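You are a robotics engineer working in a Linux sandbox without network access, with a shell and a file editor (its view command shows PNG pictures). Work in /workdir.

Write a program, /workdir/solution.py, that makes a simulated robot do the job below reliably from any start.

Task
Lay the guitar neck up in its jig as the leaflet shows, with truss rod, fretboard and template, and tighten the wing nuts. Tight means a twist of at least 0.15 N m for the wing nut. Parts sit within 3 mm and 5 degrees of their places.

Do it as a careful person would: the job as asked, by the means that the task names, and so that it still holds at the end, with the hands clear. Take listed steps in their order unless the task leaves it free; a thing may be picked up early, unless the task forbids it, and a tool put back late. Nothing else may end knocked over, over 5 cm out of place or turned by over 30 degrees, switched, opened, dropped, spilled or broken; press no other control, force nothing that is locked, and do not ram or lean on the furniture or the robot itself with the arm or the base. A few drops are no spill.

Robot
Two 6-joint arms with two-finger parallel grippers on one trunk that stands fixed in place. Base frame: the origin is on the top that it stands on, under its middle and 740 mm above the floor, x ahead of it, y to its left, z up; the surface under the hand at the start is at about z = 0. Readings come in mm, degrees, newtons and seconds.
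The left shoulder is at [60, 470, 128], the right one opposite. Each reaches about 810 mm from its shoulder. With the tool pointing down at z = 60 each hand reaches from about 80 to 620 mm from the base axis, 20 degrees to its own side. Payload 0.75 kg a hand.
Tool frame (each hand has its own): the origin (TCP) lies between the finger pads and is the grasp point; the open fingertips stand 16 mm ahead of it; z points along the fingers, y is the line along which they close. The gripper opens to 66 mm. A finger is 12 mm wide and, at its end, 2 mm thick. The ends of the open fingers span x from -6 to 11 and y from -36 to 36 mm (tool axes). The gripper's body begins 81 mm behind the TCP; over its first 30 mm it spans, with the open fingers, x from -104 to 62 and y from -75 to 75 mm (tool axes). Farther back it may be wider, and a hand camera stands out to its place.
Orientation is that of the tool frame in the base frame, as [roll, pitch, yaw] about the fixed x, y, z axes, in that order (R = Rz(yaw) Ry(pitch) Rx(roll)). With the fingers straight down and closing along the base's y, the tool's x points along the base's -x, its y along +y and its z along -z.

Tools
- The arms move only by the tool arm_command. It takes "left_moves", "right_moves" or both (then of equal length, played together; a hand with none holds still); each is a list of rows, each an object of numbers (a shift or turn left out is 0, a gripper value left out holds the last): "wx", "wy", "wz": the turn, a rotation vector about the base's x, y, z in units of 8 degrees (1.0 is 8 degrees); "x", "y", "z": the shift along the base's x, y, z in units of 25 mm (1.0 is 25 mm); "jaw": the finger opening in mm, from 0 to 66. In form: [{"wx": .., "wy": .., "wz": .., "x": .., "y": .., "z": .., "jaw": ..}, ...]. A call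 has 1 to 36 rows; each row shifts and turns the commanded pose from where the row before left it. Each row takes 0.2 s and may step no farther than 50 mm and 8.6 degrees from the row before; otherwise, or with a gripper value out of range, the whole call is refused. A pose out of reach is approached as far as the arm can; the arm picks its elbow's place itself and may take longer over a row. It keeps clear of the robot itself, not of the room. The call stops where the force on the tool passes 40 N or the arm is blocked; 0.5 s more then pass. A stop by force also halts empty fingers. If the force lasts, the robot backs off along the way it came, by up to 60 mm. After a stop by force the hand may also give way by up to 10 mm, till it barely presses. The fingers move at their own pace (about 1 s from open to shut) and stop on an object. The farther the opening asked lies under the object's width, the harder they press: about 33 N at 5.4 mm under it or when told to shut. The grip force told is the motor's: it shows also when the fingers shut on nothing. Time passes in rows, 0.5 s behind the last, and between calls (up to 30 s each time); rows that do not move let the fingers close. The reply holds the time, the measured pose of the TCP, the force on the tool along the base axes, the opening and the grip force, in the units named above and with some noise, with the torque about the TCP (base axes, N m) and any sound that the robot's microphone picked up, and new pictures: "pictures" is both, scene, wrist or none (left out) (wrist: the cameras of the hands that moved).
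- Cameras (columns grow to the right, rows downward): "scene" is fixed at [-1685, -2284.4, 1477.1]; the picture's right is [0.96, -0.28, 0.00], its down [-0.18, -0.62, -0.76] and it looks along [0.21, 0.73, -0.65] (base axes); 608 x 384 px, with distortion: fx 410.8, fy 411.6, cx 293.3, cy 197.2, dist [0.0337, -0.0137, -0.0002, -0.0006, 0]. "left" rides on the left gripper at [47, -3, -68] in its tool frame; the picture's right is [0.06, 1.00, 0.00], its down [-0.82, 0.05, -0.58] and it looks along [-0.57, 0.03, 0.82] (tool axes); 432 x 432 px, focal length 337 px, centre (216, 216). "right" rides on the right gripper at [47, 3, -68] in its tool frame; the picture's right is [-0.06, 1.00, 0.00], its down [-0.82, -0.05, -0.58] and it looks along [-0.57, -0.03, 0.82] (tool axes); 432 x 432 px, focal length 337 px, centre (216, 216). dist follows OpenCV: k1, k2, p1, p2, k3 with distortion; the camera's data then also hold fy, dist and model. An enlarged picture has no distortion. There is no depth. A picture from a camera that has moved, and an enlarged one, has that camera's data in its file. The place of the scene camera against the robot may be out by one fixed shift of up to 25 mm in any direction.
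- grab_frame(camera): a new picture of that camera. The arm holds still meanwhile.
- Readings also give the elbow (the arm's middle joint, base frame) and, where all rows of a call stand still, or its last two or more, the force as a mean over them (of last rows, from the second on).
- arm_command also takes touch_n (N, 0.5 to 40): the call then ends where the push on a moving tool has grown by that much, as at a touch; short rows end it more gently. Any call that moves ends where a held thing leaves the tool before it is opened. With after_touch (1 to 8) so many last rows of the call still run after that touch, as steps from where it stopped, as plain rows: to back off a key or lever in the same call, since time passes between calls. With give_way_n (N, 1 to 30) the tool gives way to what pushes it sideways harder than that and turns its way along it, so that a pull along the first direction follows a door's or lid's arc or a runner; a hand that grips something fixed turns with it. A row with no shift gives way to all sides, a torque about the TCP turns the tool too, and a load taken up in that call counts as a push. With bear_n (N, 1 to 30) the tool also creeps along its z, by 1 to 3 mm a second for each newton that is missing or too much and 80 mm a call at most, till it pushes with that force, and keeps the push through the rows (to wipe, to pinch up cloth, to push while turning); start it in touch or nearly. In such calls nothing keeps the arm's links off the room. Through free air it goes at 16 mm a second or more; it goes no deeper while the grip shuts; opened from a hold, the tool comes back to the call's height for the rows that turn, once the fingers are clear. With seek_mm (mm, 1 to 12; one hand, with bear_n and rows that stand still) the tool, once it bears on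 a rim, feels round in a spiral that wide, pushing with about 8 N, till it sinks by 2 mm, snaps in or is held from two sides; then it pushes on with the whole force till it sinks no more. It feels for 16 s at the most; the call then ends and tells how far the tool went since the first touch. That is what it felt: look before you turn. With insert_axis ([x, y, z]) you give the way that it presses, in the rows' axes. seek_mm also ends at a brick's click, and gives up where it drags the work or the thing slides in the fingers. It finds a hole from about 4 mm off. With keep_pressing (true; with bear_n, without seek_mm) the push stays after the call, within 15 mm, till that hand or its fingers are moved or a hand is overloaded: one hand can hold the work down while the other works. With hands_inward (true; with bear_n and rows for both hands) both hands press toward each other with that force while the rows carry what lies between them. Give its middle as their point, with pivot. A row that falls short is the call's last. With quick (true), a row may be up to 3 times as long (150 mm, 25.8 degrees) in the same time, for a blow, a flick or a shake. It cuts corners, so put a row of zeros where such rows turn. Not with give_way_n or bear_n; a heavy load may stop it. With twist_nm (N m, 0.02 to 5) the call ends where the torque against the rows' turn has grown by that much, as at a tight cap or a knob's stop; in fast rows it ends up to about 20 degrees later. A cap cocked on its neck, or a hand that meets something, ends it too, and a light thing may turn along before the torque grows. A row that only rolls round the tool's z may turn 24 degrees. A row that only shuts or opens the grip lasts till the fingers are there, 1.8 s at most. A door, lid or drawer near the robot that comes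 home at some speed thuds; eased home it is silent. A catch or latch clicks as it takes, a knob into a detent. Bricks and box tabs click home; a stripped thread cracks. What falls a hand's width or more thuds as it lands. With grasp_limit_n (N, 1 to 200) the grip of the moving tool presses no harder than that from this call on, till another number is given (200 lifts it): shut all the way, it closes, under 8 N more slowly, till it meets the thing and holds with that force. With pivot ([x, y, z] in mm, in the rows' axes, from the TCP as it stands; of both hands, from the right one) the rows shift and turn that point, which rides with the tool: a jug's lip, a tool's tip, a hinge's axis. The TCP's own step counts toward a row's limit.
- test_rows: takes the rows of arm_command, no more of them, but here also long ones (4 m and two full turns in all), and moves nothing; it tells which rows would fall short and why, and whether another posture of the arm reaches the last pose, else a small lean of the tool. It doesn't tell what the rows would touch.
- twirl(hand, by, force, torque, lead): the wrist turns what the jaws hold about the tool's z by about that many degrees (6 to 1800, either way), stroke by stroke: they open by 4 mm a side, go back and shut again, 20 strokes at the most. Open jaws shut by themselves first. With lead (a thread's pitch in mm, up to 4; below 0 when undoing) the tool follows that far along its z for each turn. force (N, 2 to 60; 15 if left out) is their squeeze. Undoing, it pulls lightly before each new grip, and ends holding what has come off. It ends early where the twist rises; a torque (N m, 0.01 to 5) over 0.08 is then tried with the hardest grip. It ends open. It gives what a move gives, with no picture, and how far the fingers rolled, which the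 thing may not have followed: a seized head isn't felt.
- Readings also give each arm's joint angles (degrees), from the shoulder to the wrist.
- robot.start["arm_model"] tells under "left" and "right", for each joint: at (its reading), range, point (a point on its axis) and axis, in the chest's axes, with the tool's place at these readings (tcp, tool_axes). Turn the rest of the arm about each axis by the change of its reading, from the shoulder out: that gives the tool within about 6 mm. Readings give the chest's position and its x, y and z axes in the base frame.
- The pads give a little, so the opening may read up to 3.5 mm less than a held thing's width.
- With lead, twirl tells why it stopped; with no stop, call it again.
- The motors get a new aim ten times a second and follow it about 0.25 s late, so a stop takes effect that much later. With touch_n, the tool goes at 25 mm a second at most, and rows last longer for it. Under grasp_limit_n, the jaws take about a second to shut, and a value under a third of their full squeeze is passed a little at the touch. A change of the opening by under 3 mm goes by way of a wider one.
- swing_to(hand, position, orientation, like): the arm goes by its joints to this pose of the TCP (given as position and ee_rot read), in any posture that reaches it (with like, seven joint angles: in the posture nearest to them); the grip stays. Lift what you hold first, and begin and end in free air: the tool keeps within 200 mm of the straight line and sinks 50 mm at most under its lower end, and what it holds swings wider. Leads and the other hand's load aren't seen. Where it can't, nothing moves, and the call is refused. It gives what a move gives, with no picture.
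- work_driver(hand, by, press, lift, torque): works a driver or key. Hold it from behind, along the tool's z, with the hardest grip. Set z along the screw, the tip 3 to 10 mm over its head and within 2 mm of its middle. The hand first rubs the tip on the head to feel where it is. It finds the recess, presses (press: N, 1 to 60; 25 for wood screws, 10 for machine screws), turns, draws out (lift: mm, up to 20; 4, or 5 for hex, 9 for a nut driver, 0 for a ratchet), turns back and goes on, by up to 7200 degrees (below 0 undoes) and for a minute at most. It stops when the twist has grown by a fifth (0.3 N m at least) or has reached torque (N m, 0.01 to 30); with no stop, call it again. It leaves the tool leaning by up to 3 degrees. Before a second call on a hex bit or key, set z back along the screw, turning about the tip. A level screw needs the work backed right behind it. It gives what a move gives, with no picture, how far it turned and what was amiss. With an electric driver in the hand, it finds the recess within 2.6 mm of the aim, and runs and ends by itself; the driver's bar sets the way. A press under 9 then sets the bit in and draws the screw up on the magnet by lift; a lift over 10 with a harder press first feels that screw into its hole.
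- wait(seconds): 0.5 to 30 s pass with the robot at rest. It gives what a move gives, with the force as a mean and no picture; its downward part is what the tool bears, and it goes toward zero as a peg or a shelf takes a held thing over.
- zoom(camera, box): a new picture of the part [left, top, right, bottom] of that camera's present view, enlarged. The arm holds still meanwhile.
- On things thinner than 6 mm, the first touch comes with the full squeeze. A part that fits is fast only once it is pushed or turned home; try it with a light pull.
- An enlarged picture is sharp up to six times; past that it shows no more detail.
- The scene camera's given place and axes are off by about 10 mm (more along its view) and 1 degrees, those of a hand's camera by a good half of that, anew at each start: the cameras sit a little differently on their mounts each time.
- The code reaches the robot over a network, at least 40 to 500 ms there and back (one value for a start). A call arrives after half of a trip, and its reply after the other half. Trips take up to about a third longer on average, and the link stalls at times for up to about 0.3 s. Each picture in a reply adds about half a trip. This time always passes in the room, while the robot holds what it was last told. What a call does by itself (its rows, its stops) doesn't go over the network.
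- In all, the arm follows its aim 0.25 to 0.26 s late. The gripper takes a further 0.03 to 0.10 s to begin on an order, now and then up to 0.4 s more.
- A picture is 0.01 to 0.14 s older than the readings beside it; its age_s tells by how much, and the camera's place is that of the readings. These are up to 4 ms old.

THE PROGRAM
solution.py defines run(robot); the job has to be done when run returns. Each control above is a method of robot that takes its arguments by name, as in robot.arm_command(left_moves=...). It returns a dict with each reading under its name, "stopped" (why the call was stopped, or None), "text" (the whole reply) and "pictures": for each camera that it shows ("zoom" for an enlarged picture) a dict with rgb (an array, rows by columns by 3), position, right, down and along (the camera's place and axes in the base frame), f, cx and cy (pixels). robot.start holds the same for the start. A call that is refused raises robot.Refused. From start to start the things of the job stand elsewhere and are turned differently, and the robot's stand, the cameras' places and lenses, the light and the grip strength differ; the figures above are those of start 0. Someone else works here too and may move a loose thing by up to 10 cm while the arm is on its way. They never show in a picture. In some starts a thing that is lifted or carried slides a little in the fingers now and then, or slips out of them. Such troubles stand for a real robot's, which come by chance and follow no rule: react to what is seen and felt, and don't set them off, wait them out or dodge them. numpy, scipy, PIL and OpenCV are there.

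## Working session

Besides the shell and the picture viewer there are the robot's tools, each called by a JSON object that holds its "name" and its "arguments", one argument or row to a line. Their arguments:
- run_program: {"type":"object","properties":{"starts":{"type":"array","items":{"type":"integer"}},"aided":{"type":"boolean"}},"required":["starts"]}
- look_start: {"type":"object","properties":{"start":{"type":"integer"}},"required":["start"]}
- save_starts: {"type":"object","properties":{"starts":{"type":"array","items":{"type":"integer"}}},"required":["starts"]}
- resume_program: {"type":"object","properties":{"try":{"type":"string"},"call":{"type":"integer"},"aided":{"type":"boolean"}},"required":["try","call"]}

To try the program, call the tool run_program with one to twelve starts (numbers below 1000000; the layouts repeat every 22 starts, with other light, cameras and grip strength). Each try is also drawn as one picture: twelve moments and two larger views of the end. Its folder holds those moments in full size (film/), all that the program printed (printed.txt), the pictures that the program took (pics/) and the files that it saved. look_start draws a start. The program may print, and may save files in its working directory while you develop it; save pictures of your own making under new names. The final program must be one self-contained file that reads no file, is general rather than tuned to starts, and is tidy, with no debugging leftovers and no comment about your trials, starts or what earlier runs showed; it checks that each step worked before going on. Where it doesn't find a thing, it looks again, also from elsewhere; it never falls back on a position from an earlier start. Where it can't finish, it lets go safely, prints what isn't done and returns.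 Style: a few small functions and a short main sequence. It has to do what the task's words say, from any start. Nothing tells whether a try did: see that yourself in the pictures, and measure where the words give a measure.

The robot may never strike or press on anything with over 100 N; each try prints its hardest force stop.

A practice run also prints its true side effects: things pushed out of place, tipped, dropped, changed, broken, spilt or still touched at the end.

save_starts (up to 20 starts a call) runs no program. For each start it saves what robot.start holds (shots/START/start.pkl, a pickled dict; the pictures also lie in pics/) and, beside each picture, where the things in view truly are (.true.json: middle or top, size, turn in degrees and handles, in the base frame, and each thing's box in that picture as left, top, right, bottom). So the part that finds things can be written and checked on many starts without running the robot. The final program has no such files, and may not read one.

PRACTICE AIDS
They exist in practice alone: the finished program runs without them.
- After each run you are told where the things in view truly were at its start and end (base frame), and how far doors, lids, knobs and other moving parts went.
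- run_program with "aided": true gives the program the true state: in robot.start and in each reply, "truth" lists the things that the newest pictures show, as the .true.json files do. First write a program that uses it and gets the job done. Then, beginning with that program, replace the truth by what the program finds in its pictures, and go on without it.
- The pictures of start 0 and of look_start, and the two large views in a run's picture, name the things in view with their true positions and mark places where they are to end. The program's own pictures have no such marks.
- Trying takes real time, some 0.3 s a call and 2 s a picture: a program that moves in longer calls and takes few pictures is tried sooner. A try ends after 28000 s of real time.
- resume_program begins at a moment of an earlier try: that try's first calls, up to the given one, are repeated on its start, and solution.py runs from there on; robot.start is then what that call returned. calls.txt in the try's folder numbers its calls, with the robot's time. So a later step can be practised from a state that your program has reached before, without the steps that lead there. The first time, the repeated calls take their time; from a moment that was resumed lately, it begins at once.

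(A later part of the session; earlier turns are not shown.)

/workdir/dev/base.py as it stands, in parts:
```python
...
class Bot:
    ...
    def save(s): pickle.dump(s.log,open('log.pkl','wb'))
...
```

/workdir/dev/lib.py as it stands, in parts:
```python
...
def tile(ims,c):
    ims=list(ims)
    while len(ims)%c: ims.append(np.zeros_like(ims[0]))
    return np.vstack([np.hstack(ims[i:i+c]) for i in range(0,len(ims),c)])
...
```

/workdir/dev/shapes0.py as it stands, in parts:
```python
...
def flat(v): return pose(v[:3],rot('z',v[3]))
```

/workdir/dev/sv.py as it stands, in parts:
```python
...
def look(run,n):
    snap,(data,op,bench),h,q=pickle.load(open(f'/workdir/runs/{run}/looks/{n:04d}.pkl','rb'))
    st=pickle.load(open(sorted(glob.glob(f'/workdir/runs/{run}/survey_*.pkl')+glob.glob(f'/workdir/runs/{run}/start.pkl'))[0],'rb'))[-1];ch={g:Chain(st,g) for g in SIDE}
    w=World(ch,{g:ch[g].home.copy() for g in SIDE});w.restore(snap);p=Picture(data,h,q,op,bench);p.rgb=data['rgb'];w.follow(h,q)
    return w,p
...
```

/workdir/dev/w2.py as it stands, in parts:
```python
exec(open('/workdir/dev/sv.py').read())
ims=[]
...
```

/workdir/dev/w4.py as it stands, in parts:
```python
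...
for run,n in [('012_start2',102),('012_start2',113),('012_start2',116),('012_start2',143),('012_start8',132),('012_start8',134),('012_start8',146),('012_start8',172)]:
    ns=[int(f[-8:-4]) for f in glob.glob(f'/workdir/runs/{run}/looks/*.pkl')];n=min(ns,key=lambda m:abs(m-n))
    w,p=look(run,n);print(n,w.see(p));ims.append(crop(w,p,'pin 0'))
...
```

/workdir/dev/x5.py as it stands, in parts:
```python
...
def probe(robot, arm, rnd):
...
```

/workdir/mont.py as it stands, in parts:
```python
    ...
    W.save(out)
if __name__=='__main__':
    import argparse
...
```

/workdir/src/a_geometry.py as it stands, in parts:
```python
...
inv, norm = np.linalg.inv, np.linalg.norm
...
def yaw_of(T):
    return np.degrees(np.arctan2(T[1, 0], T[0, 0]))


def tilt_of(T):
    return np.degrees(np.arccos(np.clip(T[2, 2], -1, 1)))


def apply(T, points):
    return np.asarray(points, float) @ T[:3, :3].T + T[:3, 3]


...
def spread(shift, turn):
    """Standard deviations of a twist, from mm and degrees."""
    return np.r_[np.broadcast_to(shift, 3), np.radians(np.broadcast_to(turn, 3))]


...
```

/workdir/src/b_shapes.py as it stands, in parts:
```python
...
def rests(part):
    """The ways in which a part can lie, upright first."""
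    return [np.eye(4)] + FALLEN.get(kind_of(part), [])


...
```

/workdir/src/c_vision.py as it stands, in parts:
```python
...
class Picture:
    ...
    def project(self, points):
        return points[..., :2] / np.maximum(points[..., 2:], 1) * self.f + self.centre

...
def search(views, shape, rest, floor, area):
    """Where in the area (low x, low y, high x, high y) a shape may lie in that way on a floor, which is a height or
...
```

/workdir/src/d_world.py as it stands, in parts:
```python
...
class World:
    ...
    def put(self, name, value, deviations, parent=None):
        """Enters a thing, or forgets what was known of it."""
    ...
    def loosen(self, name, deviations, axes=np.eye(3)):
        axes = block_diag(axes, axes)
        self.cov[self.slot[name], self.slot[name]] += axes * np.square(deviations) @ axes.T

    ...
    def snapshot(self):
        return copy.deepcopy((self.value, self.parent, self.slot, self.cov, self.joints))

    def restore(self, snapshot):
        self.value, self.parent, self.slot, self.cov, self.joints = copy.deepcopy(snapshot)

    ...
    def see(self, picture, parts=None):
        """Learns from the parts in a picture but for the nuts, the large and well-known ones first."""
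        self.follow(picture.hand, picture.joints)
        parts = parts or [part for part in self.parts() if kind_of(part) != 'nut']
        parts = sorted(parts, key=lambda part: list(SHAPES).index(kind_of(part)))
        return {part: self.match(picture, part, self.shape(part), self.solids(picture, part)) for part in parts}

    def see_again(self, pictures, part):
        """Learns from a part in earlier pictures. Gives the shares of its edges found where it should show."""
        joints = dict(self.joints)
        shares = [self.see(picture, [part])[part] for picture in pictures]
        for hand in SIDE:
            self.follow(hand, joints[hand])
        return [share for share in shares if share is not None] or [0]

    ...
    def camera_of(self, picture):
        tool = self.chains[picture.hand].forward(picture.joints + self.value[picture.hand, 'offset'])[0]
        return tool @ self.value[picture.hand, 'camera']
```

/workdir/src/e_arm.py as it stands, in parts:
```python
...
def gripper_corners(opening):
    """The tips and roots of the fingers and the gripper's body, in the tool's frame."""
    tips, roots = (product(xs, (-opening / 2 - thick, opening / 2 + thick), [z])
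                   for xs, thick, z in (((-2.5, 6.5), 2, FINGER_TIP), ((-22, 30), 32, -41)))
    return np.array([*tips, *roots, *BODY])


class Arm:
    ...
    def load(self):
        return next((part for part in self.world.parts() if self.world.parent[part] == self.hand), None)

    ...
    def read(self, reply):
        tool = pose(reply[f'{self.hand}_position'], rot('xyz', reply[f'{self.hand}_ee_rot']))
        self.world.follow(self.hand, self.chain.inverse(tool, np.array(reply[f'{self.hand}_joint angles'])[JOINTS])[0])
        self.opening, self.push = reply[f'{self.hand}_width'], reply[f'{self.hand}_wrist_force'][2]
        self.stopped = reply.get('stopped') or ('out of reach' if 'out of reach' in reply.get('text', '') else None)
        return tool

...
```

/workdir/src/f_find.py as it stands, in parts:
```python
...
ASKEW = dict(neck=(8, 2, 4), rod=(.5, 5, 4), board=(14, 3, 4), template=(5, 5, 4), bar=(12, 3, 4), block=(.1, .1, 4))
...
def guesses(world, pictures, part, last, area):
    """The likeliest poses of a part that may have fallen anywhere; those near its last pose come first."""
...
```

```bash
cd /workdir; cat > /tmp/q2.py <<'E'
exec(open('/workdir/dev/lib.py').read())
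import re
from scipy.optimize import least_squares
sh=np.array([60,470]);B=[]
for f in glob.glob('/workdir/runs/016*/probe.pkl'):
    for hand,Ts,t in pickle.load(open(f,'rb')):
        m=re.search(r'\(row (\d+): (.*?); short by ([\d.]+) mm and ([\d.]+)',t)
        if not m or 'body' not in m[2]: continue
        k=int(m[1])
        if k<8: continue
        T=Ts[k-1].copy();T0=Ts[k-2];step=norm(T0[:3,3]-T[:3,3])
        if step>10 or hand!='left': continue
        T[:3,3]=(T[:3,3]+T0[:3,3])/2;B.append((T,step,float(m[3])))
print(len(B),np.unique([round(b[1]) for b in B],return_counts=True),np.unique([b[2] for b in B],return_counts=True))
Ts=np.array([b[0] for b in B])
pickle.dump(Ts,open('/tmp/bound.pkl','wb'))
def rooms(P,Rz):
    c=np.einsum('nij,pj->npi',Ts[:,:3,:3],P)+Ts[:,None,:3,3]
    return norm(c[...,:2]-sh,axis=2)-Rz(c[...,2]),c
r,c=rooms(gripper_corners(66),lambda z:np.where(z<108,108,72))
print(np.percentile(r.min(1),[1,5,25,50,75,95,99]))
i=r.argmin(1);zz=c[np.arange(len(c)),i,2]
for lo,hi,n in ((0,4,'tips'),(4,8,'roots'),(8,99,'body')):
    for z0 in range(-20,140,20):
        m=(i>=lo)&(i<hi)&(zz>=z0)&(zz<z0+20)
        if m.sum()>3: print(n,z0,m.sum(),np.percentile(r.min(1)[m],[5,25,50,75,95]))
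E
python3 /tmp/q2.py
```

```text
1026 (array([5]), array([1026])) (array([3., 4., 5., 6., 7., 8., 9.]), array([114, 198, 257, 174, 195,  87,   1]))
[-67.78 -36.8  -12.03  -3.64   1.65   7.11  10.38]
tips 0 114 [-13.73  -7.47  -2.49   1.49   4.64]
tips 20 172 [-10.16  -3.11   1.49   4.23   7.7 ]
tips 40 92 [-7.47 -1.43  3.6   6.25 10.47]
tips 60 40 [-8.17 -0.45  5.17  7.23  9.25]
roots 60 124 [-14.25  -7.82  -2.58   0.9    4.76]
roots 80 151 [-15.15  -7.52  -2.9    0.     3.36]
roots 100 21 [-23.01 -14.17  -7.91  -6.39   4.05]
body 80 60 [-72.01 -40.44 -25.85  -8.97   0.22]
body 100 110 [-68.64 -36.22 -23.12 -11.88  -0.97]
body 120 47 [-38.83 -29.59 -19.12 -12.14  -2.7 ]
```

```bash
cd /workdir; cat > /tmp/q3.py <<'E'
exec(open('/workdir/dev/lib.py').read())
from scipy.optimize import least_squares
sh=np.array([60,470]);Ts=pickle.load(open('/tmp/bound.pkl','rb'))
def model(p,Ts=Ts,all=False):
    z0,z1=p[:2];S=p[2:].reshape(-1,4);P=np.vstack([S[:,:3],S[:,:3]*[1,-1,1]]);R=np.r_[S[:,3],S[:,3]]
    c=np.einsum('nij,pj->npi',Ts[:,:3,:3],P)+Ts[:,None,:3,3]
    d=np.hypot(norm(c[...,:2]-sh,axis=2),c[...,2]-np.clip(c[...,2],z0,z1))-R
    return d if all else d.min(1)
rnd=np.random.default_rng(0);best=None
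for S in ([[2,35,14,108],[0,55,-41,115]],[[2,35,14,108],[0,45,-15,112],[0,55,-41,115]],[[2,35,14,108],[0,45,-15,112],[0,55,-41,115],[40,0,-70,120],[-60,0,-90,120]]):
  best=None
  for k in range(6):
    p=np.r_[30,70,np.ravel(S)]+rnd.normal(0,4,2+4*len(S))
    r=least_squares(model,p,loss='soft_l1',f_scale=2,max_nfev=100)
    if best is None or r.cost<best.cost: best=r
  print(best.cost,best.x[:2],'\n',best.x[2:].reshape(-1,4),np.percentile(model(best.x),[1,5,25,50,75,95,99]),np.bincount(model(best.x,all=True).argmin(1)%len(S)))
E
OMP_NUM_THREADS=1 python3 /tmp/q3.py
```

```text
6609.357848488162 [64.17 57.75] 
 [[  2.49  33.31   8.49 120.23]
 [ -0.23  37.29 -52.86 142.41]] [-13.38 -10.79  -4.18   0.17   3.79   7.66  11.49] [475 551]
6095.571023269639 [62.52 56.3 ] 
 [[  2.74  32.48  14.6  117.14]
 [ 17.26  49.84 -44.25 123.66]
 [-15.95  51.23 -39.78 121.71]] [-13.09 -10.73  -3.89   0.07   3.21   6.76  13.16] [422 284 320]
5720.802146378967 [57.59 56.41] 
 [[   2.78   32.52   14.77  117.04]
 [  17.83   50.78  -42.13  121.98]
 [ -16.88   53.06  -37.3   119.2 ]
 [ 218.3   -37.65 -147.54  122.43]
 [ -61.42   -0.07 -135.76  140.3 ]] [-13.09 -10.55  -3.81   0.1    3.17   6.6    8.82] [418 281 306   8  13]
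```

```bash
cd /workdir; cat > /tmp/q4.py <<'E'
exec(open('/tmp/q3.py').read().split('rnd=')[0])
p=np.r_[62,57,2.74,32.48,14.6,117.14,17.26,49.84,-44.25,123.66,-15.95,51.23,-39.78,121.71]
r=model(p);d=Ts[:,:2,3]-sh;az=np.degrees(np.arctan2(d[:,1],d[:,0]))
for a in range(-110,100,10):
    m=(az>=a)&(az<a+10)
    if m.sum()>3: print(a,m.sum(),np.percentile(r[m],[5,25,50,75,95]))
def model2(p,all=False):
    c0=p[:2];z0,z1=p[2:4];S=p[4:].reshape(-1,4);P=np.vstack([S[:,:3],S[:,:3]*[1,-1,1]]);R=np.r_[S[:,3],S[:,3]]
    c=np.einsum('nij,pj->npi',Ts[:,:3,:3],P)+Ts[:,None,:3,3]
    d=np.hypot(norm(c[...,:2]-c0,axis=2),c[...,2]-np.clip(c[...,2],z0,z1))-R
    return d if all else d.min(1)
q=least_squares(model2,np.r_[sh,p],loss='soft_l1',f_scale=2);print(q.cost,q.x,np.percentile(model2(q.x),[1,5,25,50,75,95,99]))
E
OMP_NUM_THREADS=1 python3 /tmp/q4.py
```

```text
-100 62 [-10.27  -6.15  -1.64   1.28   3.72]
-90 71 [-11.9   -7.86  -4.81  -1.42   2.77]
-80 63 [-12.51 -10.32  -5.96  -2.15   0.43]
-70 78 [-11.59  -8.5   -4.4   -0.08   4.21]
-60 61 [-10.77  -4.8    0.03   2.79   5.14]
-50 62 [-5.66 -0.58  2.28  4.31  7.77]
-40 53 [-1.91  0.27  2.22  3.99  6.22]
-30 64 [-4.76 -0.38  2.41  4.16  7.09]
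-20 61 [-6.28 -3.1   0.17  2.48  5.44]
-10 59 [-5.87 -3.   -1.09  2.23  4.59]
0 64 [-5.41 -2.79  0.05  2.64  5.74]
10 75 [-4.87 -0.9   1.12  5.52  6.92]
20 61 [-3.22  0.28  2.78  4.49  7.73]
30 56 [-2.27  1.8   4.35  5.64  8.56]
40 65 [-9.47 -1.59  1.72  5.42  9.06]
50 71 [-12.5   -7.56  -1.22   2.85   5.86]
5324.915427688293 [  66.22  470.89 4606.85   57.07    2.27   32.9     9.16  115.84   17.15   49.39  -44.2   119.98  -17.41   51.79  -44.18  117.72] [-10.91  -8.22  -3.47   0.11   3.04   7.14  11.98]
```

```bash
cd /workdir; grep -hE "plan nut.*'(left|right)', (3.5|34)," runs/0[12]*/printed.txt | cut -c1-200 | awk '{print}' | head -30; grep -lE "plan nut.*'(left|right)', 3.5," runs/*/printed.txt; cat ed.py
```

```text
[448 849s] plan nut 3 (50.0,352.5,0.0 yaw 153.21 tilt 0.00) ('left', 34, '(-3.4,8.9,27.9 yaw 90.00 tilt 32.10)', '(200.0,0.0,0.0 yaw 90.00 tilt 0.00)')
[457 789s] plan nut 1 (105.5,321.0,0.0 yaw -171.96 tilt 0.00) ('left', 34, '(0.0,3.9,26.7 yaw 90.00 tilt 10.00)', '(200.0,0.0,0.0 yaw 90.00 tilt 0.00)')
[523 913s] plan nut 2 (179.0,529.5,0.0 yaw -46.61 tilt 0.00) ('left', 34, '(1.4,6.4,26.5 yaw 78.00 tilt 20.00)', '(200.0,0.0,0.0 yaw 120.00 tilt 0.00)')
[485 920s] plan nut 3 (50.0,351.0,0.0 yaw 153.21 tilt 0.00) ('left', 34, '(-1.9,8.9,25.8 yaw 102.00 tilt 30.00)', '(200.0,0.0,0.0 yaw 90.00 tilt 0.00)')
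[553 1054s] plan nut 2 (174.5,489.0,0.0 yaw -88.39 tilt 0.00) ('left', 34, '(0.0,9.1,25.8 yaw 90.00 tilt 30.00)', '(200.0,0.0,0.0 yaw 90.00 tilt 0.00)')
[492 892s] plan nut 3 (293.0,43.5,0.0 yaw 90.54 tilt 0.00) ('left', 34, '(0.0,6.6,26.5 yaw 90.00 tilt 20.00)', '(200.0,0.0,0.0 yaw -60.00 tilt 0.00)')
[494 898s] plan nut 3 (294.4,38.7,0.0 yaw 114.54 tilt 0.00) ('left', 3.5, '(12.0,0.0,26.5 yaw 180.00 tilt 0.00)', '(200.0,0.0,0.0 yaw 0.00 tilt 0.00)')
[504 924s] plan nut 3 (198.5,516.0,0.0 yaw 104.46 tilt 0.00) ('left', 34, '(-0.0,-3.9,26.7 yaw -90.00 tilt 10.00)', '(200.0,0.0,0.0 yaw 90.00 tilt 0.00)')
[488 826s] plan nut 1 (105.5,322.5,0.0 yaw 13.93 tilt 0.00) ('left', 34, '(-0.0,-3.9,26.7 yaw -90.00 tilt 10.00)', '(200.0,0.0,0.0 yaw 90.00 tilt 0.00)')
[568 981s] plan nut 2 (180.5,531.0,0.0 yaw 132.32 tilt 0.00) ('left', 34, '(-0.8,-3.8,26.7 yaw -102.00 tilt 10.00)', '(200.0,0.0,0.0 yaw 120.00 tilt 0.00)')
[439 851s] plan nut 3 (50.0,352.5,0.0 yaw 153.21 tilt 0.00) ('left', 34, '(-1.9,8.9,25.8 yaw 102.00 tilt 30.00)', '(200.0,0.0,0.0 yaw 150.00 tilt 0.00)')
[612 1062s] plan nut 3 (50.0,352.5,0.0 yaw -25.71 tilt 0.00) ('left', 34, '(2.1,-7.4,27.0 yaw -85.00 tilt 30.54)', '(200.0,0.0,0.0 yaw -30.00 tilt 0.00)')
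[629 1084s] plan nut 3 (49.1,351.4,0.0 yaw 156.18 tilt 0.00) ('left', 34, '(-0.5,5.5,26.5 yaw 95.00 tilt 20.00)', '(200.0,0.0,0.0 yaw -120.00 tilt 0.00)')
[647 1106s] plan nut 3 (49.4,351.5,0.0 yaw 156.18 tilt 0.00) ('left', 34, '(-0.8,9.4,24.9 yaw 95.00 tilt 40.00)', '(200.0,0.0,0.0 yaw 30.00 tilt 0.00)')
[666 1130s] plan nut 3 (49.4,351.4,0.0 yaw 156.18 tilt 0.00) ('left', 34, '(0.7,7.7,27.0 yaw 95.00 tilt 30.54)', '(200.0,0.0,0.0 yaw 150.00 tilt 0.00)')
[684 1153s] plan nut 3 (49.2,351.3,0.0 yaw -25.71 tilt 0.00) ('left', 34, '(3.3,-5.2,28.6 yaw -85.00 tilt 23.20)', '(200.0,0.0,0.0 yaw 60.00 tilt 0.00)')
[702 1175s] plan nut 3 (49.4,351.2,0.0 yaw 156.18 tilt 0.00) ('left', 34, '(-2.8,5.7,29.0 yaw -90.00 tilt 32.10)', '(200.0,0.0,0.0 yaw 0.00 tilt 0.00)')
[719 1200s] plan nut 3 (49.7,351.3,0.0 yaw -24.68 tilt 0.00) ('left', 34, '(3.3,-5.5,29.0 yaw 95.00 tilt 32.10)', '(200.0,0.0,0.0 yaw -150.00 tilt 0.00)')
[721 1204s] plan nut 3 (49.3,352.0,0.0 yaw -24.68 tilt 0.00) ('left', 34, '(0.5,-5.5,26.5 yaw -85.00 tilt 20.00)', '(200.0,0.0,0.0 yaw 60.00 tilt 0.00)')
runs/023_start12/printed.txt
def sub(path,old,new,count=1):
    p='/workdir/'+path;s=open(p).read();assert old in s,(path,old[:60]);open(p,'w').write(s.replace(old,new) if count==0 else s.replace(old,new,count))
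def block(path,start,end,new):
    p='/workdir/'+path;s=open(p).read();i=s.index(start);j=len(s) if end is None else s.index(end,i+1);open(p,'w').write(s[:i]+new+s[j:])
```

```bash
cd /workdir; cat dev/sv.py | cut -c1-220; for r in 027_start3 027_start11 027_start18 026_start5; do echo == $r; grep -E "FOUND AGAIN rod|FIT BEST rod|guesses rod|MISHAP|SEATED rod|RUBBED|INSERT rod|TAKEN rod" runs/$r/printed.txt | awk -F'[][ ]' '$2<330' | sed 's/ in .* < .*//' | cut -c1-230; done
```

```text
exec(open('/workdir/dev/lib.py').read())
def load(path):
    d=pickle.load(open(path,'rb'));st=d[-1];ch={h:Chain(st,h) for h in SIDE}
    w=World(ch,{h:ch[h].home.copy() for h in SIDE});P=[]
    for (data,op,bench),h,q in d[:-1]:
        p=Picture(data,h,q,op,bench);p.rgb=data['rgb'];P.append(p)
    return w,P
def look(run,n):
    snap,(data,op,bench),h,q=pickle.load(open(f'/workdir/runs/{run}/looks/{n:04d}.pkl','rb'))
    st=pickle.load(open(sorted(glob.glob(f'/workdir/runs/{run}/survey_*.pkl')+glob.glob(f'/workdir/runs/{run}/start.pkl'))[0],'rb'))[-1];ch={g:Chain(st,g) for g in SIDE}
    w=World(ch,{g:ch[g].home.copy() for g in SIDE});w.restore(snap);p=Picture(data,h,q,op,bench);p.rgb=data['rgb'];w.follow(h,q)
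    return w,p
def crop(w,p,part,mm=22,out=400,at=(0,0,13)):
    c=apply(w.relative(part,(p.hand,'camera'))[0],at);u=p.project(c);r=mm*p.f/c[2];z=out/2/r
    M=np.array([[z,0,out/2-z*(u[0]-.5)-.5],[0,z,out/2-z*(u[1]-.5)-.5]]);im=cv2.warpAffine(p.rgb,M,(out,out),flags=cv2.INTER_CUBIC)
    for n in w.parts():
        px,nm,sl,col,dk=visible_edges(p,SHAPES[kind_of(n)],w.relative(n,(p.hand,'camera'))[0],w.solids(p,n))
        if not len(px): continue
        m,o,_=find_edges(p,px,nm,col,dk,3);ok=((m>.15)&(abs(o)<1.5)).any(1)
        for v,g in zip(px,ok): cv2.circle(im,tuple(np.int32(((v-u)*z+out/2-.5)*8)),10,(0,255,0) if g else (255,0,255),-1,cv2.LINE_AA,3)
    return np.ascontiguousarray(im[::-1,::-1])
== 027_start3
[90 153s] TAKEN rod
[107 177s] INSERT rod True [ 0.39 -0.19  7.15  0.19 -0.21 -0.2 ]
[117 191s] SEATED rod False [-0.    0.05  8.43  0.16 -0.17 -0.12]
[128 215s] RUBBED
[135 223s] SEATED rod False [-0.    0.29  8.5   0.17 -0.28 -0.12]
[144 243s] RUBBED
[151 251s] SEATED rod False [-0.    0.32  8.43  0.3  -0.27 -0.12]
[151 251s] MISHAP Mishap does not lie right
[157 259s] guesses rod (369.6,140.7,14.0 yaw -90.22 tilt 0.00) (358.8,150.7,56.0 yaw -89.40 tilt 0.00) (366.1,147.7,28.0 yaw -90.22 tilt 0.00) (362.6,154.7,42.0 yaw -90.22 tilt 0.00) (359.1,126.7,56.0 yaw 90.60 tilt 0.00)
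[157 259s] FIT BEST rod True [0, 90]
[159 265s] FIT BEST rod True [0]
[159 265s] FOUND AGAIN rod (364.3,127.4,38.5 yaw 90.39 tilt 0.75) TRUE rod [367.0, 151.0, 43.0] yaw -90.0 tilt 0 z [38.0, 49.0] est (364.3,127.4,38.5 yaw 90.39 tilt 0.75)
[165 273s] SEATED rod False [-0.    0.26  8.45  0.3  -0.24 -0.1 ]
[175 294s] RUBBED
[182 303s] SEATED rod False [-0.    0.48  8.52  0.3  -0.36 -0.1 ]
[191 323s] RUBBED
[198 330s] SEATED rod False [-0.    0.64  8.64  0.31 -0.35 -0.09]
[204 339s] guesses rod (362.9,154.6,42.0 yaw -90.22 tilt 0.00) (366.4,147.6,28.0 yaw -90.22 tilt 0.00) (362.8,130.6,42.0 yaw 89.78 tilt 0.00) (366.3,123.6,28.0 yaw 89.78 tilt 0.00) (362.7,150.6,42.0 yaw -89.40 tilt 0.00)
[204 339s] FIT BEST rod True [0, 90]
[206 345s] FIT BEST rod True [0]
[206 345s] FOUND AGAIN rod (363.9,125.4,43.6 yaw 90.19 tilt 0.29) TRUE rod [369.0, 149.0, 43.0] yaw -90.0 tilt 1 z [38.0, 49.0] est (363.9,125.4,43.6 yaw 90.19 tilt 0.29)
[216 361s] TAKEN rod
[218 364s] MISHAP Slipped slips from the fingers
[219 365s] MISHAP Slipped slips from the fingers
[230 380s] guesses rod (352.9,135.6,42.0 yaw -94.25 tilt 0.00) (349.4,135.6,56.0 yaw -94.25 tilt 0.00) (356.4,135.6,28.0 yaw -94.25 tilt 0.00) (351.1,111.6,42.0 yaw 85.75 tilt 0.00) (347.6,111.6,56.0 yaw 85.75 tilt 0.00)
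[230 380s] FIT BEST rod True [0, 90]
[232 388s] FIT BEST rod True [0]
[232 388s] FOUND AGAIN rod (354.1,136.9,40.8 yaw -94.72 tilt 0.27) TRUE rod [357.0, 137.0, 45.0] yaw -95.0 tilt 0 z [40.0, 49.0] est (354.1,136.9,40.8 yaw -94.72 tilt 0.27)
[244 407s] TAKEN rod
[258 425s] INSERT rod True [ 0.26 -0.3   5.91  0.29  0.17  0.15]
[264 434s] SEATED rod True [-0.    0.19  0.02 -0.   -0.01  0.22]
== 027_start11
[67 108s] TAKEN rod
[88 144s] guesses rod (206.6,-19.2,14.0 yaw -90.22 tilt 0.00) (206.5,-43.2,14.0 yaw 89.78 tilt 0.00) (203.1,-12.2,28.0 yaw -90.22 tilt 0.00) (203.0,-36.2,28.0 yaw 89.78 tilt 0.00) (210.1,-19.2,0.0 yaw -90.22 tilt 0.00)
[88 144s] FIT BEST rod True [0, 90]
[90 154s] FIT BEST rod True [90]
[90 154s] FOUND AGAIN rod (212.8,-21.0,3.2 yaw -90.12 tilt 89.86) TRUE rod [208.0, -21.0, 4.0] yaw -90.0 tilt 90 z [-1.0, 9.0] est (212.8,-21.0,3.2 yaw -90.12 tilt 89.86)
[102 175s] TAKEN rod
[125 213s] TAKEN rod
[149 254s] TAKEN rod
[166 277s] INSERT rod True [ 0.01 -0.15  7.26  0.1  -0.07  0.03]
[176 291s] SEATED rod False [ 0.43  0.01  5.64  0.41  0.79 -0.04]
[184 308s] RUBBED
[191 317s] SEATED rod False [ 0.61  0.07  5.97  0.32  0.73 -0.07]
[202 340s] RUBBED
[209 348s] SEATED rod False [ 0.63  0.09  5.82  0.38  0.73 -0.09]
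[209 348s] MISHAP Mishap does not lie right
[216 358s] guesses rod (366.2,53.6,42.0 yaw -90.22 tilt 0.00) (369.7,46.6,28.0 yaw -90.22 tilt 0.00) (366.1,29.6,42.0 yaw 89.78 tilt 0.00) (362.5,53.1,56.0 yaw -89.40 tilt 0.00) (373.2,46.6,14.0 yaw -90.22 tilt 0.00)
[216 358s] FIT BEST rod True [0, 90]
[219 367s] FIT BEST rod True [0]
[219 367s] FOUND AGAIN rod (368.7,53.2,35.4 yaw -89.92 tilt 1.02) TRUE rod [368.0, 53.0, 39.0] yaw -90.0 tilt 179 z [30.0, 47.0] est (368.7,53.2,35.4 yaw -89.92 tilt 1.02)
[225 375s] SEATED rod False [ 0.56  0.09  5.71  0.33  0.76 -0.05]
[235 396s] RUBBED
[242 404s] SEATED rod False [ 0.59  0.09  5.76  0.34  0.74 -0.07]
[251 423s] RUBBED
[258 431s] SEATED rod False [ 0.64  0.06  5.72  0.35  0.77 -0.06]
[265 441s] guesses rod (366.2,53.5,42.0 yaw -90.22 tilt 0.00) (369.7,46.5,28.0 yaw -90.22 tilt 0.00) (366.2,29.5,42.0 yaw 89.78 tilt 0.00) (362.7,53.5,56.0 yaw -90.22 tilt 0.00) (362.5,53.0,56.0 yaw -89.40 tilt 0.00)
[265 441s] FIT BEST rod True [0, 90]
[268 450s] FIT BEST rod True [0]
[268 450s] FOUND AGAIN rod (368.5,53.5,35.5 yaw -89.91 tilt 1.04) TRUE rod [368.0, 53.0, 39.0] yaw -90.0 tilt 179 z [30.0, 47.0] est (368.5,53.5,35.5 yaw -89.91 tilt 1.04)
[278 465s] TAKEN rod
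[295 487s] INSERT rod True [ 1.12 -0.4   4.38  0.08 -0.16  0.03]
[301 495s] SEATED rod True [ 0.36 -0.19  0.03  0.   -0.02  0.27]
== 027_start18
[47 96s] MISHAP Slipped slips from the fingers
[62 124s] TAKEN rod
[82 163s] guesses rod (172.5,4.6,14.0 yaw -90.22 tilt 0.00) (172.4,-19.4,14.0 yaw 89.78 tilt 0.00) (173.3,-8.9,42.0 yaw 91.79 tilt 0.00) (172.5,8.1,28.0 yaw -88.21 tilt 0.00) (172.5,15.1,42.0 yaw -88.21 tilt 0.00)
[82 163s] FIT BEST rod True [0, 90]
[85 177s] FIT BEST rod True [90]
[85 177s] FOUND AGAIN rod (180.9,1.1,4.2 yaw -89.42 tilt 89.91) TRUE rod [178.0, 0.0, 4.0] yaw -90.0 tilt 90 z [-1.0, 9.0] est (180.9,1.1,4.2 yaw -89.42 tilt 89.91)
[97 200s] TAKEN rod
[119 242s] TAKEN rod
[136 273s] MISHAP Mishap is not where it was
[146 290s] guesses rod (161.5,5.2,14.0 yaw -90.22 tilt 0.00) (161.4,-18.8,14.0 yaw 89.78 tilt 0.00) (158.0,12.2,28.0 yaw -90.22 tilt 0.00) (157.9,-11.8,28.0 yaw 89.78 tilt 0.00) (158.0,1.7,42.0 yaw -90.22 tilt 0.00)
[146 290s] FIT BEST rod True [0, 90]
[149 304s] FIT BEST rod True [90]
[149 304s] FOUND AGAIN rod (167.8,0.4,3.1 yaw -89.62 tilt 89.98) TRUE rod [166.0, 0.0, 4.0] yaw -90.0 tilt 90 z [-1.0, 9.0] est (167.8,0.4,3.1 yaw -89.62 tilt 89.98)
[159 323s] TAKEN rod
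[183 370s] MISHAP Slipped slips from the fingers
[184 371s] MISHAP Slipped slips from the fingers
[195 389s] guesses rod (475.0,143.3,14.0 yaw -90.22 tilt 0.00) (468.0,139.8,28.0 yaw -90.22 tilt 0.00) (474.9,119.3,14.0 yaw 89.78 tilt 0.00) (467.9,115.8,28.0 yaw 89.78 tilt 0.00) (464.5,139.8,42.0 yaw -90.22 tilt 0.00)
[195 389s] FIT BEST rod True [0, 90]
[198 401s] FIT BEST rod True [90]
[198 401s] FOUND AGAIN rod (481.5,142.6,15.4 yaw -90.51 tilt 89.99) TRUE rod [480.0, 140.0, 15.0] yaw -91.0 tilt 90 z [11.0, 19.0] est (481.5,142.6,15.4 yaw -90.51 tilt 89.99)
[210 426s] TAKEN rod
[232 469s] TAKEN rod
[249 498s] INSERT rod False [-0.45  0.74  9.78 -0.03 -0.1   0.37]
[264 522s] INSERT rod True [ 1.03  0.26  8.39  0.12 -0.24  0.17]
[274 538s] SEATED rod False [ 0.93 -0.06  9.67 -0.01 -0.34 -0.05]
[283 560s] RUBBED
[290 571s] SEATED rod False [ 4.63  1.52  8.99  1.31 -0.8   0.23]
[299 593s] RUBBED
[306 603s] SEATED rod False [ 4.57  0.67  8.09 -0.21 -1.12 -0.19]
[306 603s] MISHAP Mishap does not lie right
[313 615s] guesses rod (364.3,43.5,42.0 yaw -89.40 tilt 0.00) (360.8,47.0,56.0 yaw -89.40 tilt 0.00) (367.8,47.0,28.0 yaw -89.40 tilt 0.00) (371.5,47.5,14.0 yaw -90.22 tilt 0.00) (364.5,47.5,42.0 yaw -88.21 tilt 0.00)
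[313 615s] FIT BEST rod True [0, 90]
[316 624s] FIT BEST rod True [90]
[316 624s] FOUND AGAIN rod (371.0,45.7,47.2 yaw -89.12 tilt 89.68) TRUE rod [369.0, 44.0, 44.0] yaw -90.0 tilt 134 z [36.0, 52.0] est (371.0,45.7,47.2 yaw -89.12 tilt 89.68)
[322 634s] SEATED rod False [ 4.6   0.57  8.29 -0.23 -1.17 -0.2 ]
== 026_start5
[67 120s] TAKEN rod
[85 145s] INSERT rod True [ 1.56  0.07  7.48  0.25 -0.02  0.39]
[94 156s] SEATED rod False [ 1.06  0.12  4.91  0.46  0.9  -0.08]
[94 156s] MISHAP Mishap does not lie right
[101 166s] guesses rod (369.5,148.1,28.0 yaw -90.22 tilt 0.00) (366.0,148.1,42.0 yaw -90.22 tilt 0.00) (369.4,124.1,28.0 yaw 89.78 tilt 0.00) (365.9,124.1,42.0 yaw 89.78 tilt 0.00) (365.7,144.1,42.0 yaw -89.40 tilt 0.00)
[101 166s] FIT BEST rod True [0, 90]
[103 180s] FIT BEST rod True [0]
[103 180s] FOUND AGAIN rod (368.3,125.9,33.5 yaw 90.50 tilt 1.82) TRUE rod [368.0, 153.0, 39.0] yaw -90.0 tilt 1 z [30.0, 47.0] est (368.3,125.9,33.5 yaw 90.50 tilt 1.82)
[112 195s] TAKEN rod
[114 200s] MISHAP Slipped slips from the fingers
[115 200s] MISHAP Slipped slips from the fingers
[126 214s] guesses rod (236.2,27.1,14.0 yaw -90.22 tilt 0.00) (236.1,3.1,14.0 yaw 89.78 tilt 0.00) (232.7,23.6,28.0 yaw -90.22 tilt 0.00) (232.6,-0.4,28.0 yaw 89.78 tilt 0.00) (229.2,27.1,42.0 yaw -90.22 tilt 0.00)
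[126 214s] FIT BEST rod True [0, 90]
[128 239s] FIT BEST rod True [90]
[128 239s] FOUND AGAIN rod (240.1,26.8,5.6 yaw -90.28 tilt 90.02) TRUE rod [236.0, 31.0, 4.0] yaw -90.0 tilt 90 z [-1.0, 9.0] est (240.1,26.8,5.6 yaw -90.28 tilt 90.02)
[140 259s] TAKEN rod
[151 276s] MISHAP Mishap does not stay where it is put
[157 284s] guesses rod (464.9,235.3,14.0 yaw -88.21 tilt 0.00) (465.6,211.3,14.0 yaw 91.79 tilt 0.00) (457.9,235.3,28.0 yaw -88.21 tilt 0.00) (458.6,211.3,28.0 yaw 91.79 tilt 0.00) (468.4,235.3,0.0 yaw -88.21 tilt 0.00)
[157 284s] FIT BEST rod True [0, 90]
[159 303s] FIT BEST rod True [90]
[159 303s] FOUND AGAIN rod (470.1,236.9,15.0 yaw -87.90 tilt 89.93) TRUE rod [466.0, 241.0, 15.0] yaw -88.0 tilt 90 z [11.0, 19.0] est (470.1,236.9,15.0 yaw -87.90 tilt 89.93)
[161 310s] MISHAP Mishap is not where it was
[167 317s] guesses rod (465.0,238.4,14.0 yaw -88.21 tilt 0.00) (465.8,214.4,14.0 yaw 91.79 tilt 0.00) (458.0,234.9,28.0 yaw -88.21 tilt 0.00) (458.8,210.9,28.0 yaw 91.79 tilt 0.00) (468.5,234.9,0.0 yaw -88.21 tilt 0.00)
[167 317s] FIT BEST rod True [0, 90]
[169 337s] FIT BEST rod True [90]
[169 337s] FOUND AGAIN rod (470.6,236.3,14.9 yaw -87.81 tilt 89.90) TRUE rod [466.0, 241.0, 15.0] yaw -88.0 tilt 90 z [11.0, 19.0] est (470.6,236.3,14.9 yaw -87.81 tilt 89.90)
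[171 343s] MISHAP Mishap is not where it was
[177 351s] guesses rod (465.3,237.8,14.0 yaw -88.21 tilt 0.00) (466.0,213.8,14.0 yaw 91.79 tilt 0.00) (458.3,237.8,28.0 yaw -88.21 tilt 0.00) (459.0,213.8,28.0 yaw 91.79 tilt 0.00) (468.8,234.3,0.0 yaw -88.21 tilt 0.00)
[177 351s] FIT BEST rod True [0, 90]
[179 368s] FIT BEST rod True [90]
[179 368s] FOUND AGAIN rod (470.7,236.3,15.1 yaw -87.92 tilt 90.00) TRUE rod [466.0, 241.0, 15.0] yaw -88.0 tilt 90 z [11.0, 19.0] est (470.7,236.3,15.1 yaw -87.92 tilt 90.00)
[181 373s] MISHAP Mishap is not where it was
[187 380s] guesses rod (465.4,237.8,14.0 yaw -88.21 tilt 0.00) (466.1,213.8,14.0 yaw 91.79 tilt 0.00) (458.4,237.8,28.0 yaw -88.21 tilt 0.00) (459.1,213.8,28.0 yaw 91.79 tilt 0.00) (468.9,234.3,0.0 yaw -88.21 tilt 0.00)
[187 380s] FIT BEST rod True [0, 90]
[189 398s] FIT BEST rod True [90]
[189 398s] FOUND AGAIN rod (470.9,235.9,14.5 yaw -87.80 tilt 89.93) TRUE rod [466.0, 241.0, 15.0] yaw -88.0 tilt 90 z [11.0, 19.0] est (470.9,235.9,14.5 yaw -87.80 tilt 89.93)
[191 404s] MISHAP Mishap is not where it was
```

```bash
cd /workdir; cat > dev/r1.py <<'E'
exec(open('/workdir/dev/sv.py').read())
import re
def case(run,n):
    ns=sorted(int(f[-8:-4]) for f in glob.glob(f'/workdir/runs/{run}/looks/*.pkl'));ns=[k for k in ns if k<=n][-3:]
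    P=[look(run,k)[1] for k in ns];w=look(run,ns[-1])[0];w.see(P[-1]);return w,P
CASES=[('027_start3',157,(367,151,38,-90)),('027_start3',204,(369,149,38,-90)),('027_start3',230,(357,137,40,-95)),('027_start11',216,(368,53,35,-90)),('026_start5',101,(368,153,35,-90)),('026_start5',126,(236,31,0,-90)),('027_start18',313,(369,44,40,-90)),('027_start18',195,(480,140,12,-91))]
if __name__=='__main__':
  for run,n,t in CASES:
    w,P=case(run,n);last=flat(*t);poses=guesses(w,P,'rod',last,np.r_[last[:2,3]-170,last[:2,3]+170]);before=w.snapshot();out=[]
    for k,T in enumerate(poses):
      for way in rests('rod'):
        w.put('rod',T@way,np.zeros(6));w.loosen('rod',spread(7,ASKEW['rod']),T[:3,:3]);s=w.see_again(P,'rod');X=w['rod']
        out.append((np.mean(s),k,tilt_of(way),yaw_of(X),*X[:3,3],np.round(s,2)));w.restore(before)
    out.sort(key=lambda o:-o[0]);print(run,n,t)
    for sign in (-1,1):
        for o in [o for o in out if o[3]*sign>0][:2]: print('   ',np.round(o[:7],2),o[7])
E
OMP_NUM_THREADS=1 timeout 560 python3 dev/r1.py
```

```text
027_start3 157 (367, 151, 38, -90)
    [  0.95  16.     0.   -89.84 364.44 150.13  39.14] [1.   0.86 1.  ]
    [  0.95   2.     0.   -89.86 364.01 151.56  40.25] [1.   0.86 1.  ]
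    [  1.     4.    90.    90.12 360.18 127.43  41.35] [1. 1.]
    [  1.     1.    90.    90.11 360.11 127.76  41.46] [1. 1.]
027_start3 204 (369, 149, 38, -90)
    [  0.93   5.    90.   -89.9  369.07 148.84  42.9 ] [1.   0.9  0.89]
    [  0.92   1.     0.   -90.02 363.13 156.48  45.88] [1.   0.88 0.88]
    [  1.    10.    90.    90.13 360.5  125.34  42.44] [1. 1.]
    [  1.     3.    90.    90.14 360.45 125.58  42.55] [1. 1.]
027_start3 230 (357, 137, 40, -95)
    [  0.81   0.     0.   -95.31 356.99 136.15  29.99] [0.81]
    [  0.8   16.    90.   -94.55 358.99 137.13  42.44] [0.84 0.82 0.73]
    [  0.82   4.    90.    85.86 349.3  113.37  36.96] [1.   0.59 0.88]
    [  0.71   9.    90.    84.82 346.51 116.02  49.84] [0.85 0.53 0.74]
027_start11 216 (368, 53, 35, -90)
    [  1.     9.     0.   -89.87 368.4   52.65  35.1 ] [1. 1. 1.]
    [  1.     0.     0.   -89.85 368.54  53.02  34.25] [1. 1. 1.]
    [  0.69  13.    90.    89.57 361.15  28.92  49.93] [0.83 1.   0.25]
    [  0.69   2.    90.    89.56 361.04  29.16  50.19] [0.82 1.   0.24]
026_start5 101 (368, 153, 35, -90)
    [  1.     1.     0.   -89.69 367.36 150.44  38.3 ] [1. 1. 1.]
    [  0.94   7.     0.   -89.69 366.64 154.87  41.28] [1.   0.81 1.  ]
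    [  1.     3.    90.    90.33 363.91 125.82  36.05] [1. 1. 1.]
    [  1.     9.    90.    90.33 363.93 125.77  35.98] [1. 1. 1.]
026_start5 126 (236, 31, 0, -90)
    [  1.     6.    90.   -90.29 240.39  26.93   4.91] [1. 1. 1.]
    [  0.99   9.    90.   -90.16 240.75  26.72   6.61] [1.   1.   0.98]
    [  0.14   4.    90.    89.78 226.11  -1.98  32.23] [0.16 0.09 0.17]
    [  0.14  16.    90.    88.58 226.2    8.11  60.23] [0.12 0.06 0.23]
027_start18 313 (369, 44, 40, -90)
    [  0.99   0.     0.   -89.12 367.    45.92  40.54] [1.   0.96 1.  ]
    [  0.98   9.     0.   -89.1  366.9   45.96  40.95] [0.97 0.96 1.  ]
    [  0.63   4.    90.    89.73 361.25  13.18  50.65] [0.33 1.   0.57]
    [  0.56  12.     0.    90.43 365.86  21.11  42.65] [0.62 1.   0.05]
027_start18 195 (480, 140, 12, -91)
    [  0.96   7.    90.   -90.5  483.92 143.55   8.83] [0.96 0.95 0.97]
    [  0.95   7.     0.   -90.5  476.63 142.76  12.36] [0.97 0.92 0.97]
    [  0.65   9.    90.    89.72 474.91 118.88   8.82] [0.95 0.95 0.04]
    [  0.64  13.    90.    89.34 471.66 117.52  16.99] [0.95 0.93 0.06]
```

```bash
cd /workdir; sed -n 1,75p src/c_vision.py; grep -n "def search" -A62 src/c_vision.py
```

```text
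# ---------------------------------------------------------------- matching shapes to pictures

def log_colours(rgb):
    logs = np.log(np.float32(rgb) + 4)
    return np.dstack([logs[..., 0] - logs[..., 1], logs[..., 2] - logs[..., 1], logs.mean(-1)])


def bench_colour(images):
    """The commonest near-grey colour."""
    pixels = np.vstack([log_colours(cv2.blur(rgb, (3, 3))).reshape(-1, 3) for rgb in images])
    pixels = pixels[(pixels[:, 2] > 4.3) & (pixels[:, 2] < 5.45)]
    counts = cv2.GaussianBlur(np.histogram2d(*pixels[:, :2].T, bins=60, range=[[-.3, .3]] * 2)[0], (0, 0), 2)[:38]
    peak = np.array(np.unravel_index(counts.argmax(), counts.shape)) / 100 - .295
    return np.float32(np.median(pixels[abs(pixels[:, :2] - peak).max(1) < .05], 0))


def misfit(seen, colours, shadow=False):
    """Squared distance of pixels from these colours. Where the picture is burnt out the hue counts less; in shadow
    the brightness does, above all for strong colours."""
    off = seen[..., :3] - COLOUR_MEAN[colours]
    slack = COLOUR_SPREAD[colours] + seen[..., 3:] @ np.float32([[.1, .03, .05], [0, .07, 0]])
    if shadow:
        slack[..., 2] += np.maximum(.2, norm(COLOUR_MEAN[colours, :2], axis=-1)) * (off[..., 2] < 0)
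    return ((off / slack) ** 2).sum(-1)


class Picture:
    """A hand camera's picture, with the state of the arm that took it."""

    def __init__(self, data, hand, joints, opening, bench):
        self.hand, self.joints, self.fingers = hand, joints, finger_shape(opening)
        self.f, self.centre, self.size = data['f'], np.array([data['cx'], data['cy']]), len(data['rgb'])
        rgb = cv2.GaussianBlur(np.float32(data['rgb']), (0, 0), .6)
        burnt = np.clip(np.dstack([rgb.max(-1), rgb[..., 2]]) / 10 - 24.2, 0, 1)
        self.colours = np.dstack([log_colours(rgb) - bench, burnt])
        grey = (abs(self.colours[..., :2]).max(-1) < .04) & (abs(self.colours[..., 2]) < .5)
        if grey.mean() > .05:
            self.colours[..., 2] -= .7 * np.median(self.colours[grey, 2])
        self.maps = {}

    def project(self, points):
        return points[..., :2] / np.maximum(points[..., 2:], 1) * self.f + self.centre

    def slopes(self, points, origin):
        """Pixels by which points move, per twist about origin."""
        shift = np.dstack([np.tile(np.eye(2), (len(points), 1, 1)), -points[:, :2] / points[:, 2:]])
        shift *= self.f / points[:, 2:, None]
        return np.dstack([shift, np.cross((points - origin)[:, None], shift)])

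    def classes(self):
        """Per pixel, how much it looks like each material. Steel is told by grey detail, black by a dark dot."""
        likely = np.exp(-misfit(self.colours[..., None, :], slice(None)) / 2) / COLOUR_SPREAD.prod(1)
        likely[..., COLOUR['steel']] /= 10
        shares = likely / (likely.sum(-1, keepdims=True) + .05)
        for alike in ([COLOUR['wood'], COLOUR['pine']], [COLOUR['white'], COLOUR['maple']]):
            shares[..., alike] = shares[..., alike].sum(-1, keepdims=True)
        light = np.ascontiguousarray(self.colours[..., 2])
        detail = light - (cv2.medianBlur(np.uint8(np.clip(light * 50 + 150, 0, 255)), 41) / 50 - 3)
        grey = np.exp(-(norm(cv2.blur(self.colours[..., :2], (5, 5)), axis=-1) / .14) ** 4)
        shares[..., COLOUR['steel']] = grey * np.clip(cv2.blur(abs(detail), (3, 3)) / .15 - .3, 0, 1)
        filled = cv2.morphologyEx(light, cv2.MORPH_CLOSE, cv2.getStructuringElement(cv2.MORPH_ELLIPSE, (17, 17)))
        shares[..., COLOUR['black']] = np.clip((filled - light) / .5 - .4, 0, 1)
        robot = cv2.morphologyEx(np.uint8(light < -.8), cv2.MORPH_OPEN, np.ones((19, 19), np.uint8))
        return np.float32((shares - .3) * (cv2.dilate(robot, np.ones((9, 9), np.uint8)) == 0)[..., None])

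    def likeness(self, pixels, colours, blur=0):
        """How much the pixels look like these colours: from -0.3 to 0.7, and 0 where they cannot be seen."""
        if not self.maps:
            self.maps[0] = np.pad(self.classes(), ((1, 1), (1, 1), (0, 0)))
        if blur not in self.maps:
            self.maps = {0: self.maps[0], blur: cv2.blur(self.maps[0], (blur, blur), borderType=cv2.BORDER_REPLICATE)}
        cells = np.clip(pixels + 1, 0, self.size + 1).astype(int)
        return self.maps[blur][cells[..., 1], cells[..., 0], colours]


236:def search(views, shape, rest, floor, area):
237-    """Where in the area (low x, low y, high x, high y) a shape may lie in that way on a floor, which is a height or
238-    a function that gives it: a list of (score, pose), best first. A full match scores about 1."""
239-    spots, weights = apply(rest, shape.spots[:, :3]), shape.spots[:, 4]
240-    weights = weights / (np.where(weights > 0, .7, -.3) @ weights)
241-    radius = norm(spots[:, :2], axis=1).max()
242-    cell = np.clip(radius / 30, 1.5, 3.5)
243-    margin = int(radius / cell) + 2
244-    xs, ys = (np.arange(area[k] - margin * cell, area[k + 2] + margin * cell, cell) for k in (0, 1))
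245-    grid = np.dstack(np.meshgrid(xs, ys, [0], indexing='ij'))
246-    grid[..., 2] = floor(grid[..., :2]) if callable(floor) else floor
247-    layers = list(zip(spots[:, 2].round(), shape.spots[:, 3]))
248-    maps = mosaic(views, grid, sorted(set(layers)))
249-    rows, columns = len(xs) - 2 * margin, len(ys) - 2 * margin
250-    best, best_yaw = np.full((rows, columns), -1.), np.zeros((rows, columns))
251-    for yaw in np.arange(0, 360, min(12, 130 * cell / radius)):
252-        score = np.zeros((rows, columns), np.float32)
253-        cells = np.int32(np.round(spots[:, :2] @ rot('z', yaw)[:2, :2].T / cell)) + margin
254-        for (i, j), layer, weight in zip(cells, layers, weights):
255-            cv2.scaleAdd(maps[layer][i:i + rows, j:j + columns], weight, score, score)
256-        best_yaw[score > best] = yaw
257-        best = np.maximum(best, score)
258-    found, apart = [], int(22 / cell)
259-    while len(found) < 10 and best.max() > 0:
260-        i, j = np.unravel_index(best.argmax(), best.shape)
261-        found.append((best[i, j], flat(*grid[i + margin, j + margin], best_yaw[i, j]) @ rest))
262-        best[max(i - apart, 0):i + apart, max(j - apart, 0):j + apart] = 0
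263-    return found
264-
265-
```

```bash
cd /workdir; cat > /tmp/r2.py <<'E'
__name__='x'
exec(open('/workdir/dev/r1.py').read())
ims=[]
for run,n,t in CASES:
    w,P=case(run,n);row=[]
    T=flat(t[0]-2,t[1],t[2],t[3])
    for x in (-202,226):
        best=None
        for p in P:
            c=apply(inv(w.camera_of(p))@T,(x,0,6));u=p.project(c)
            if c[2]>0 and (best is None or norm(u-216)<best[0]): best=(norm(u-216),p,u,c)
        _,p,u,c=best;z=200/(90*p.f/c[2])
        row.append(cv2.warpAffine(p.rgb,np.array([[z,0,100-z*u[0]],[0,z,100-z*u[1]]]),(200,200),flags=cv2.INTER_CUBIC))
    ims+=row
save('a.png',tile(ims,4))
E
OMP_NUM_THREADS=1 python3 /tmp/r2.py
```

```text
(no output)
```

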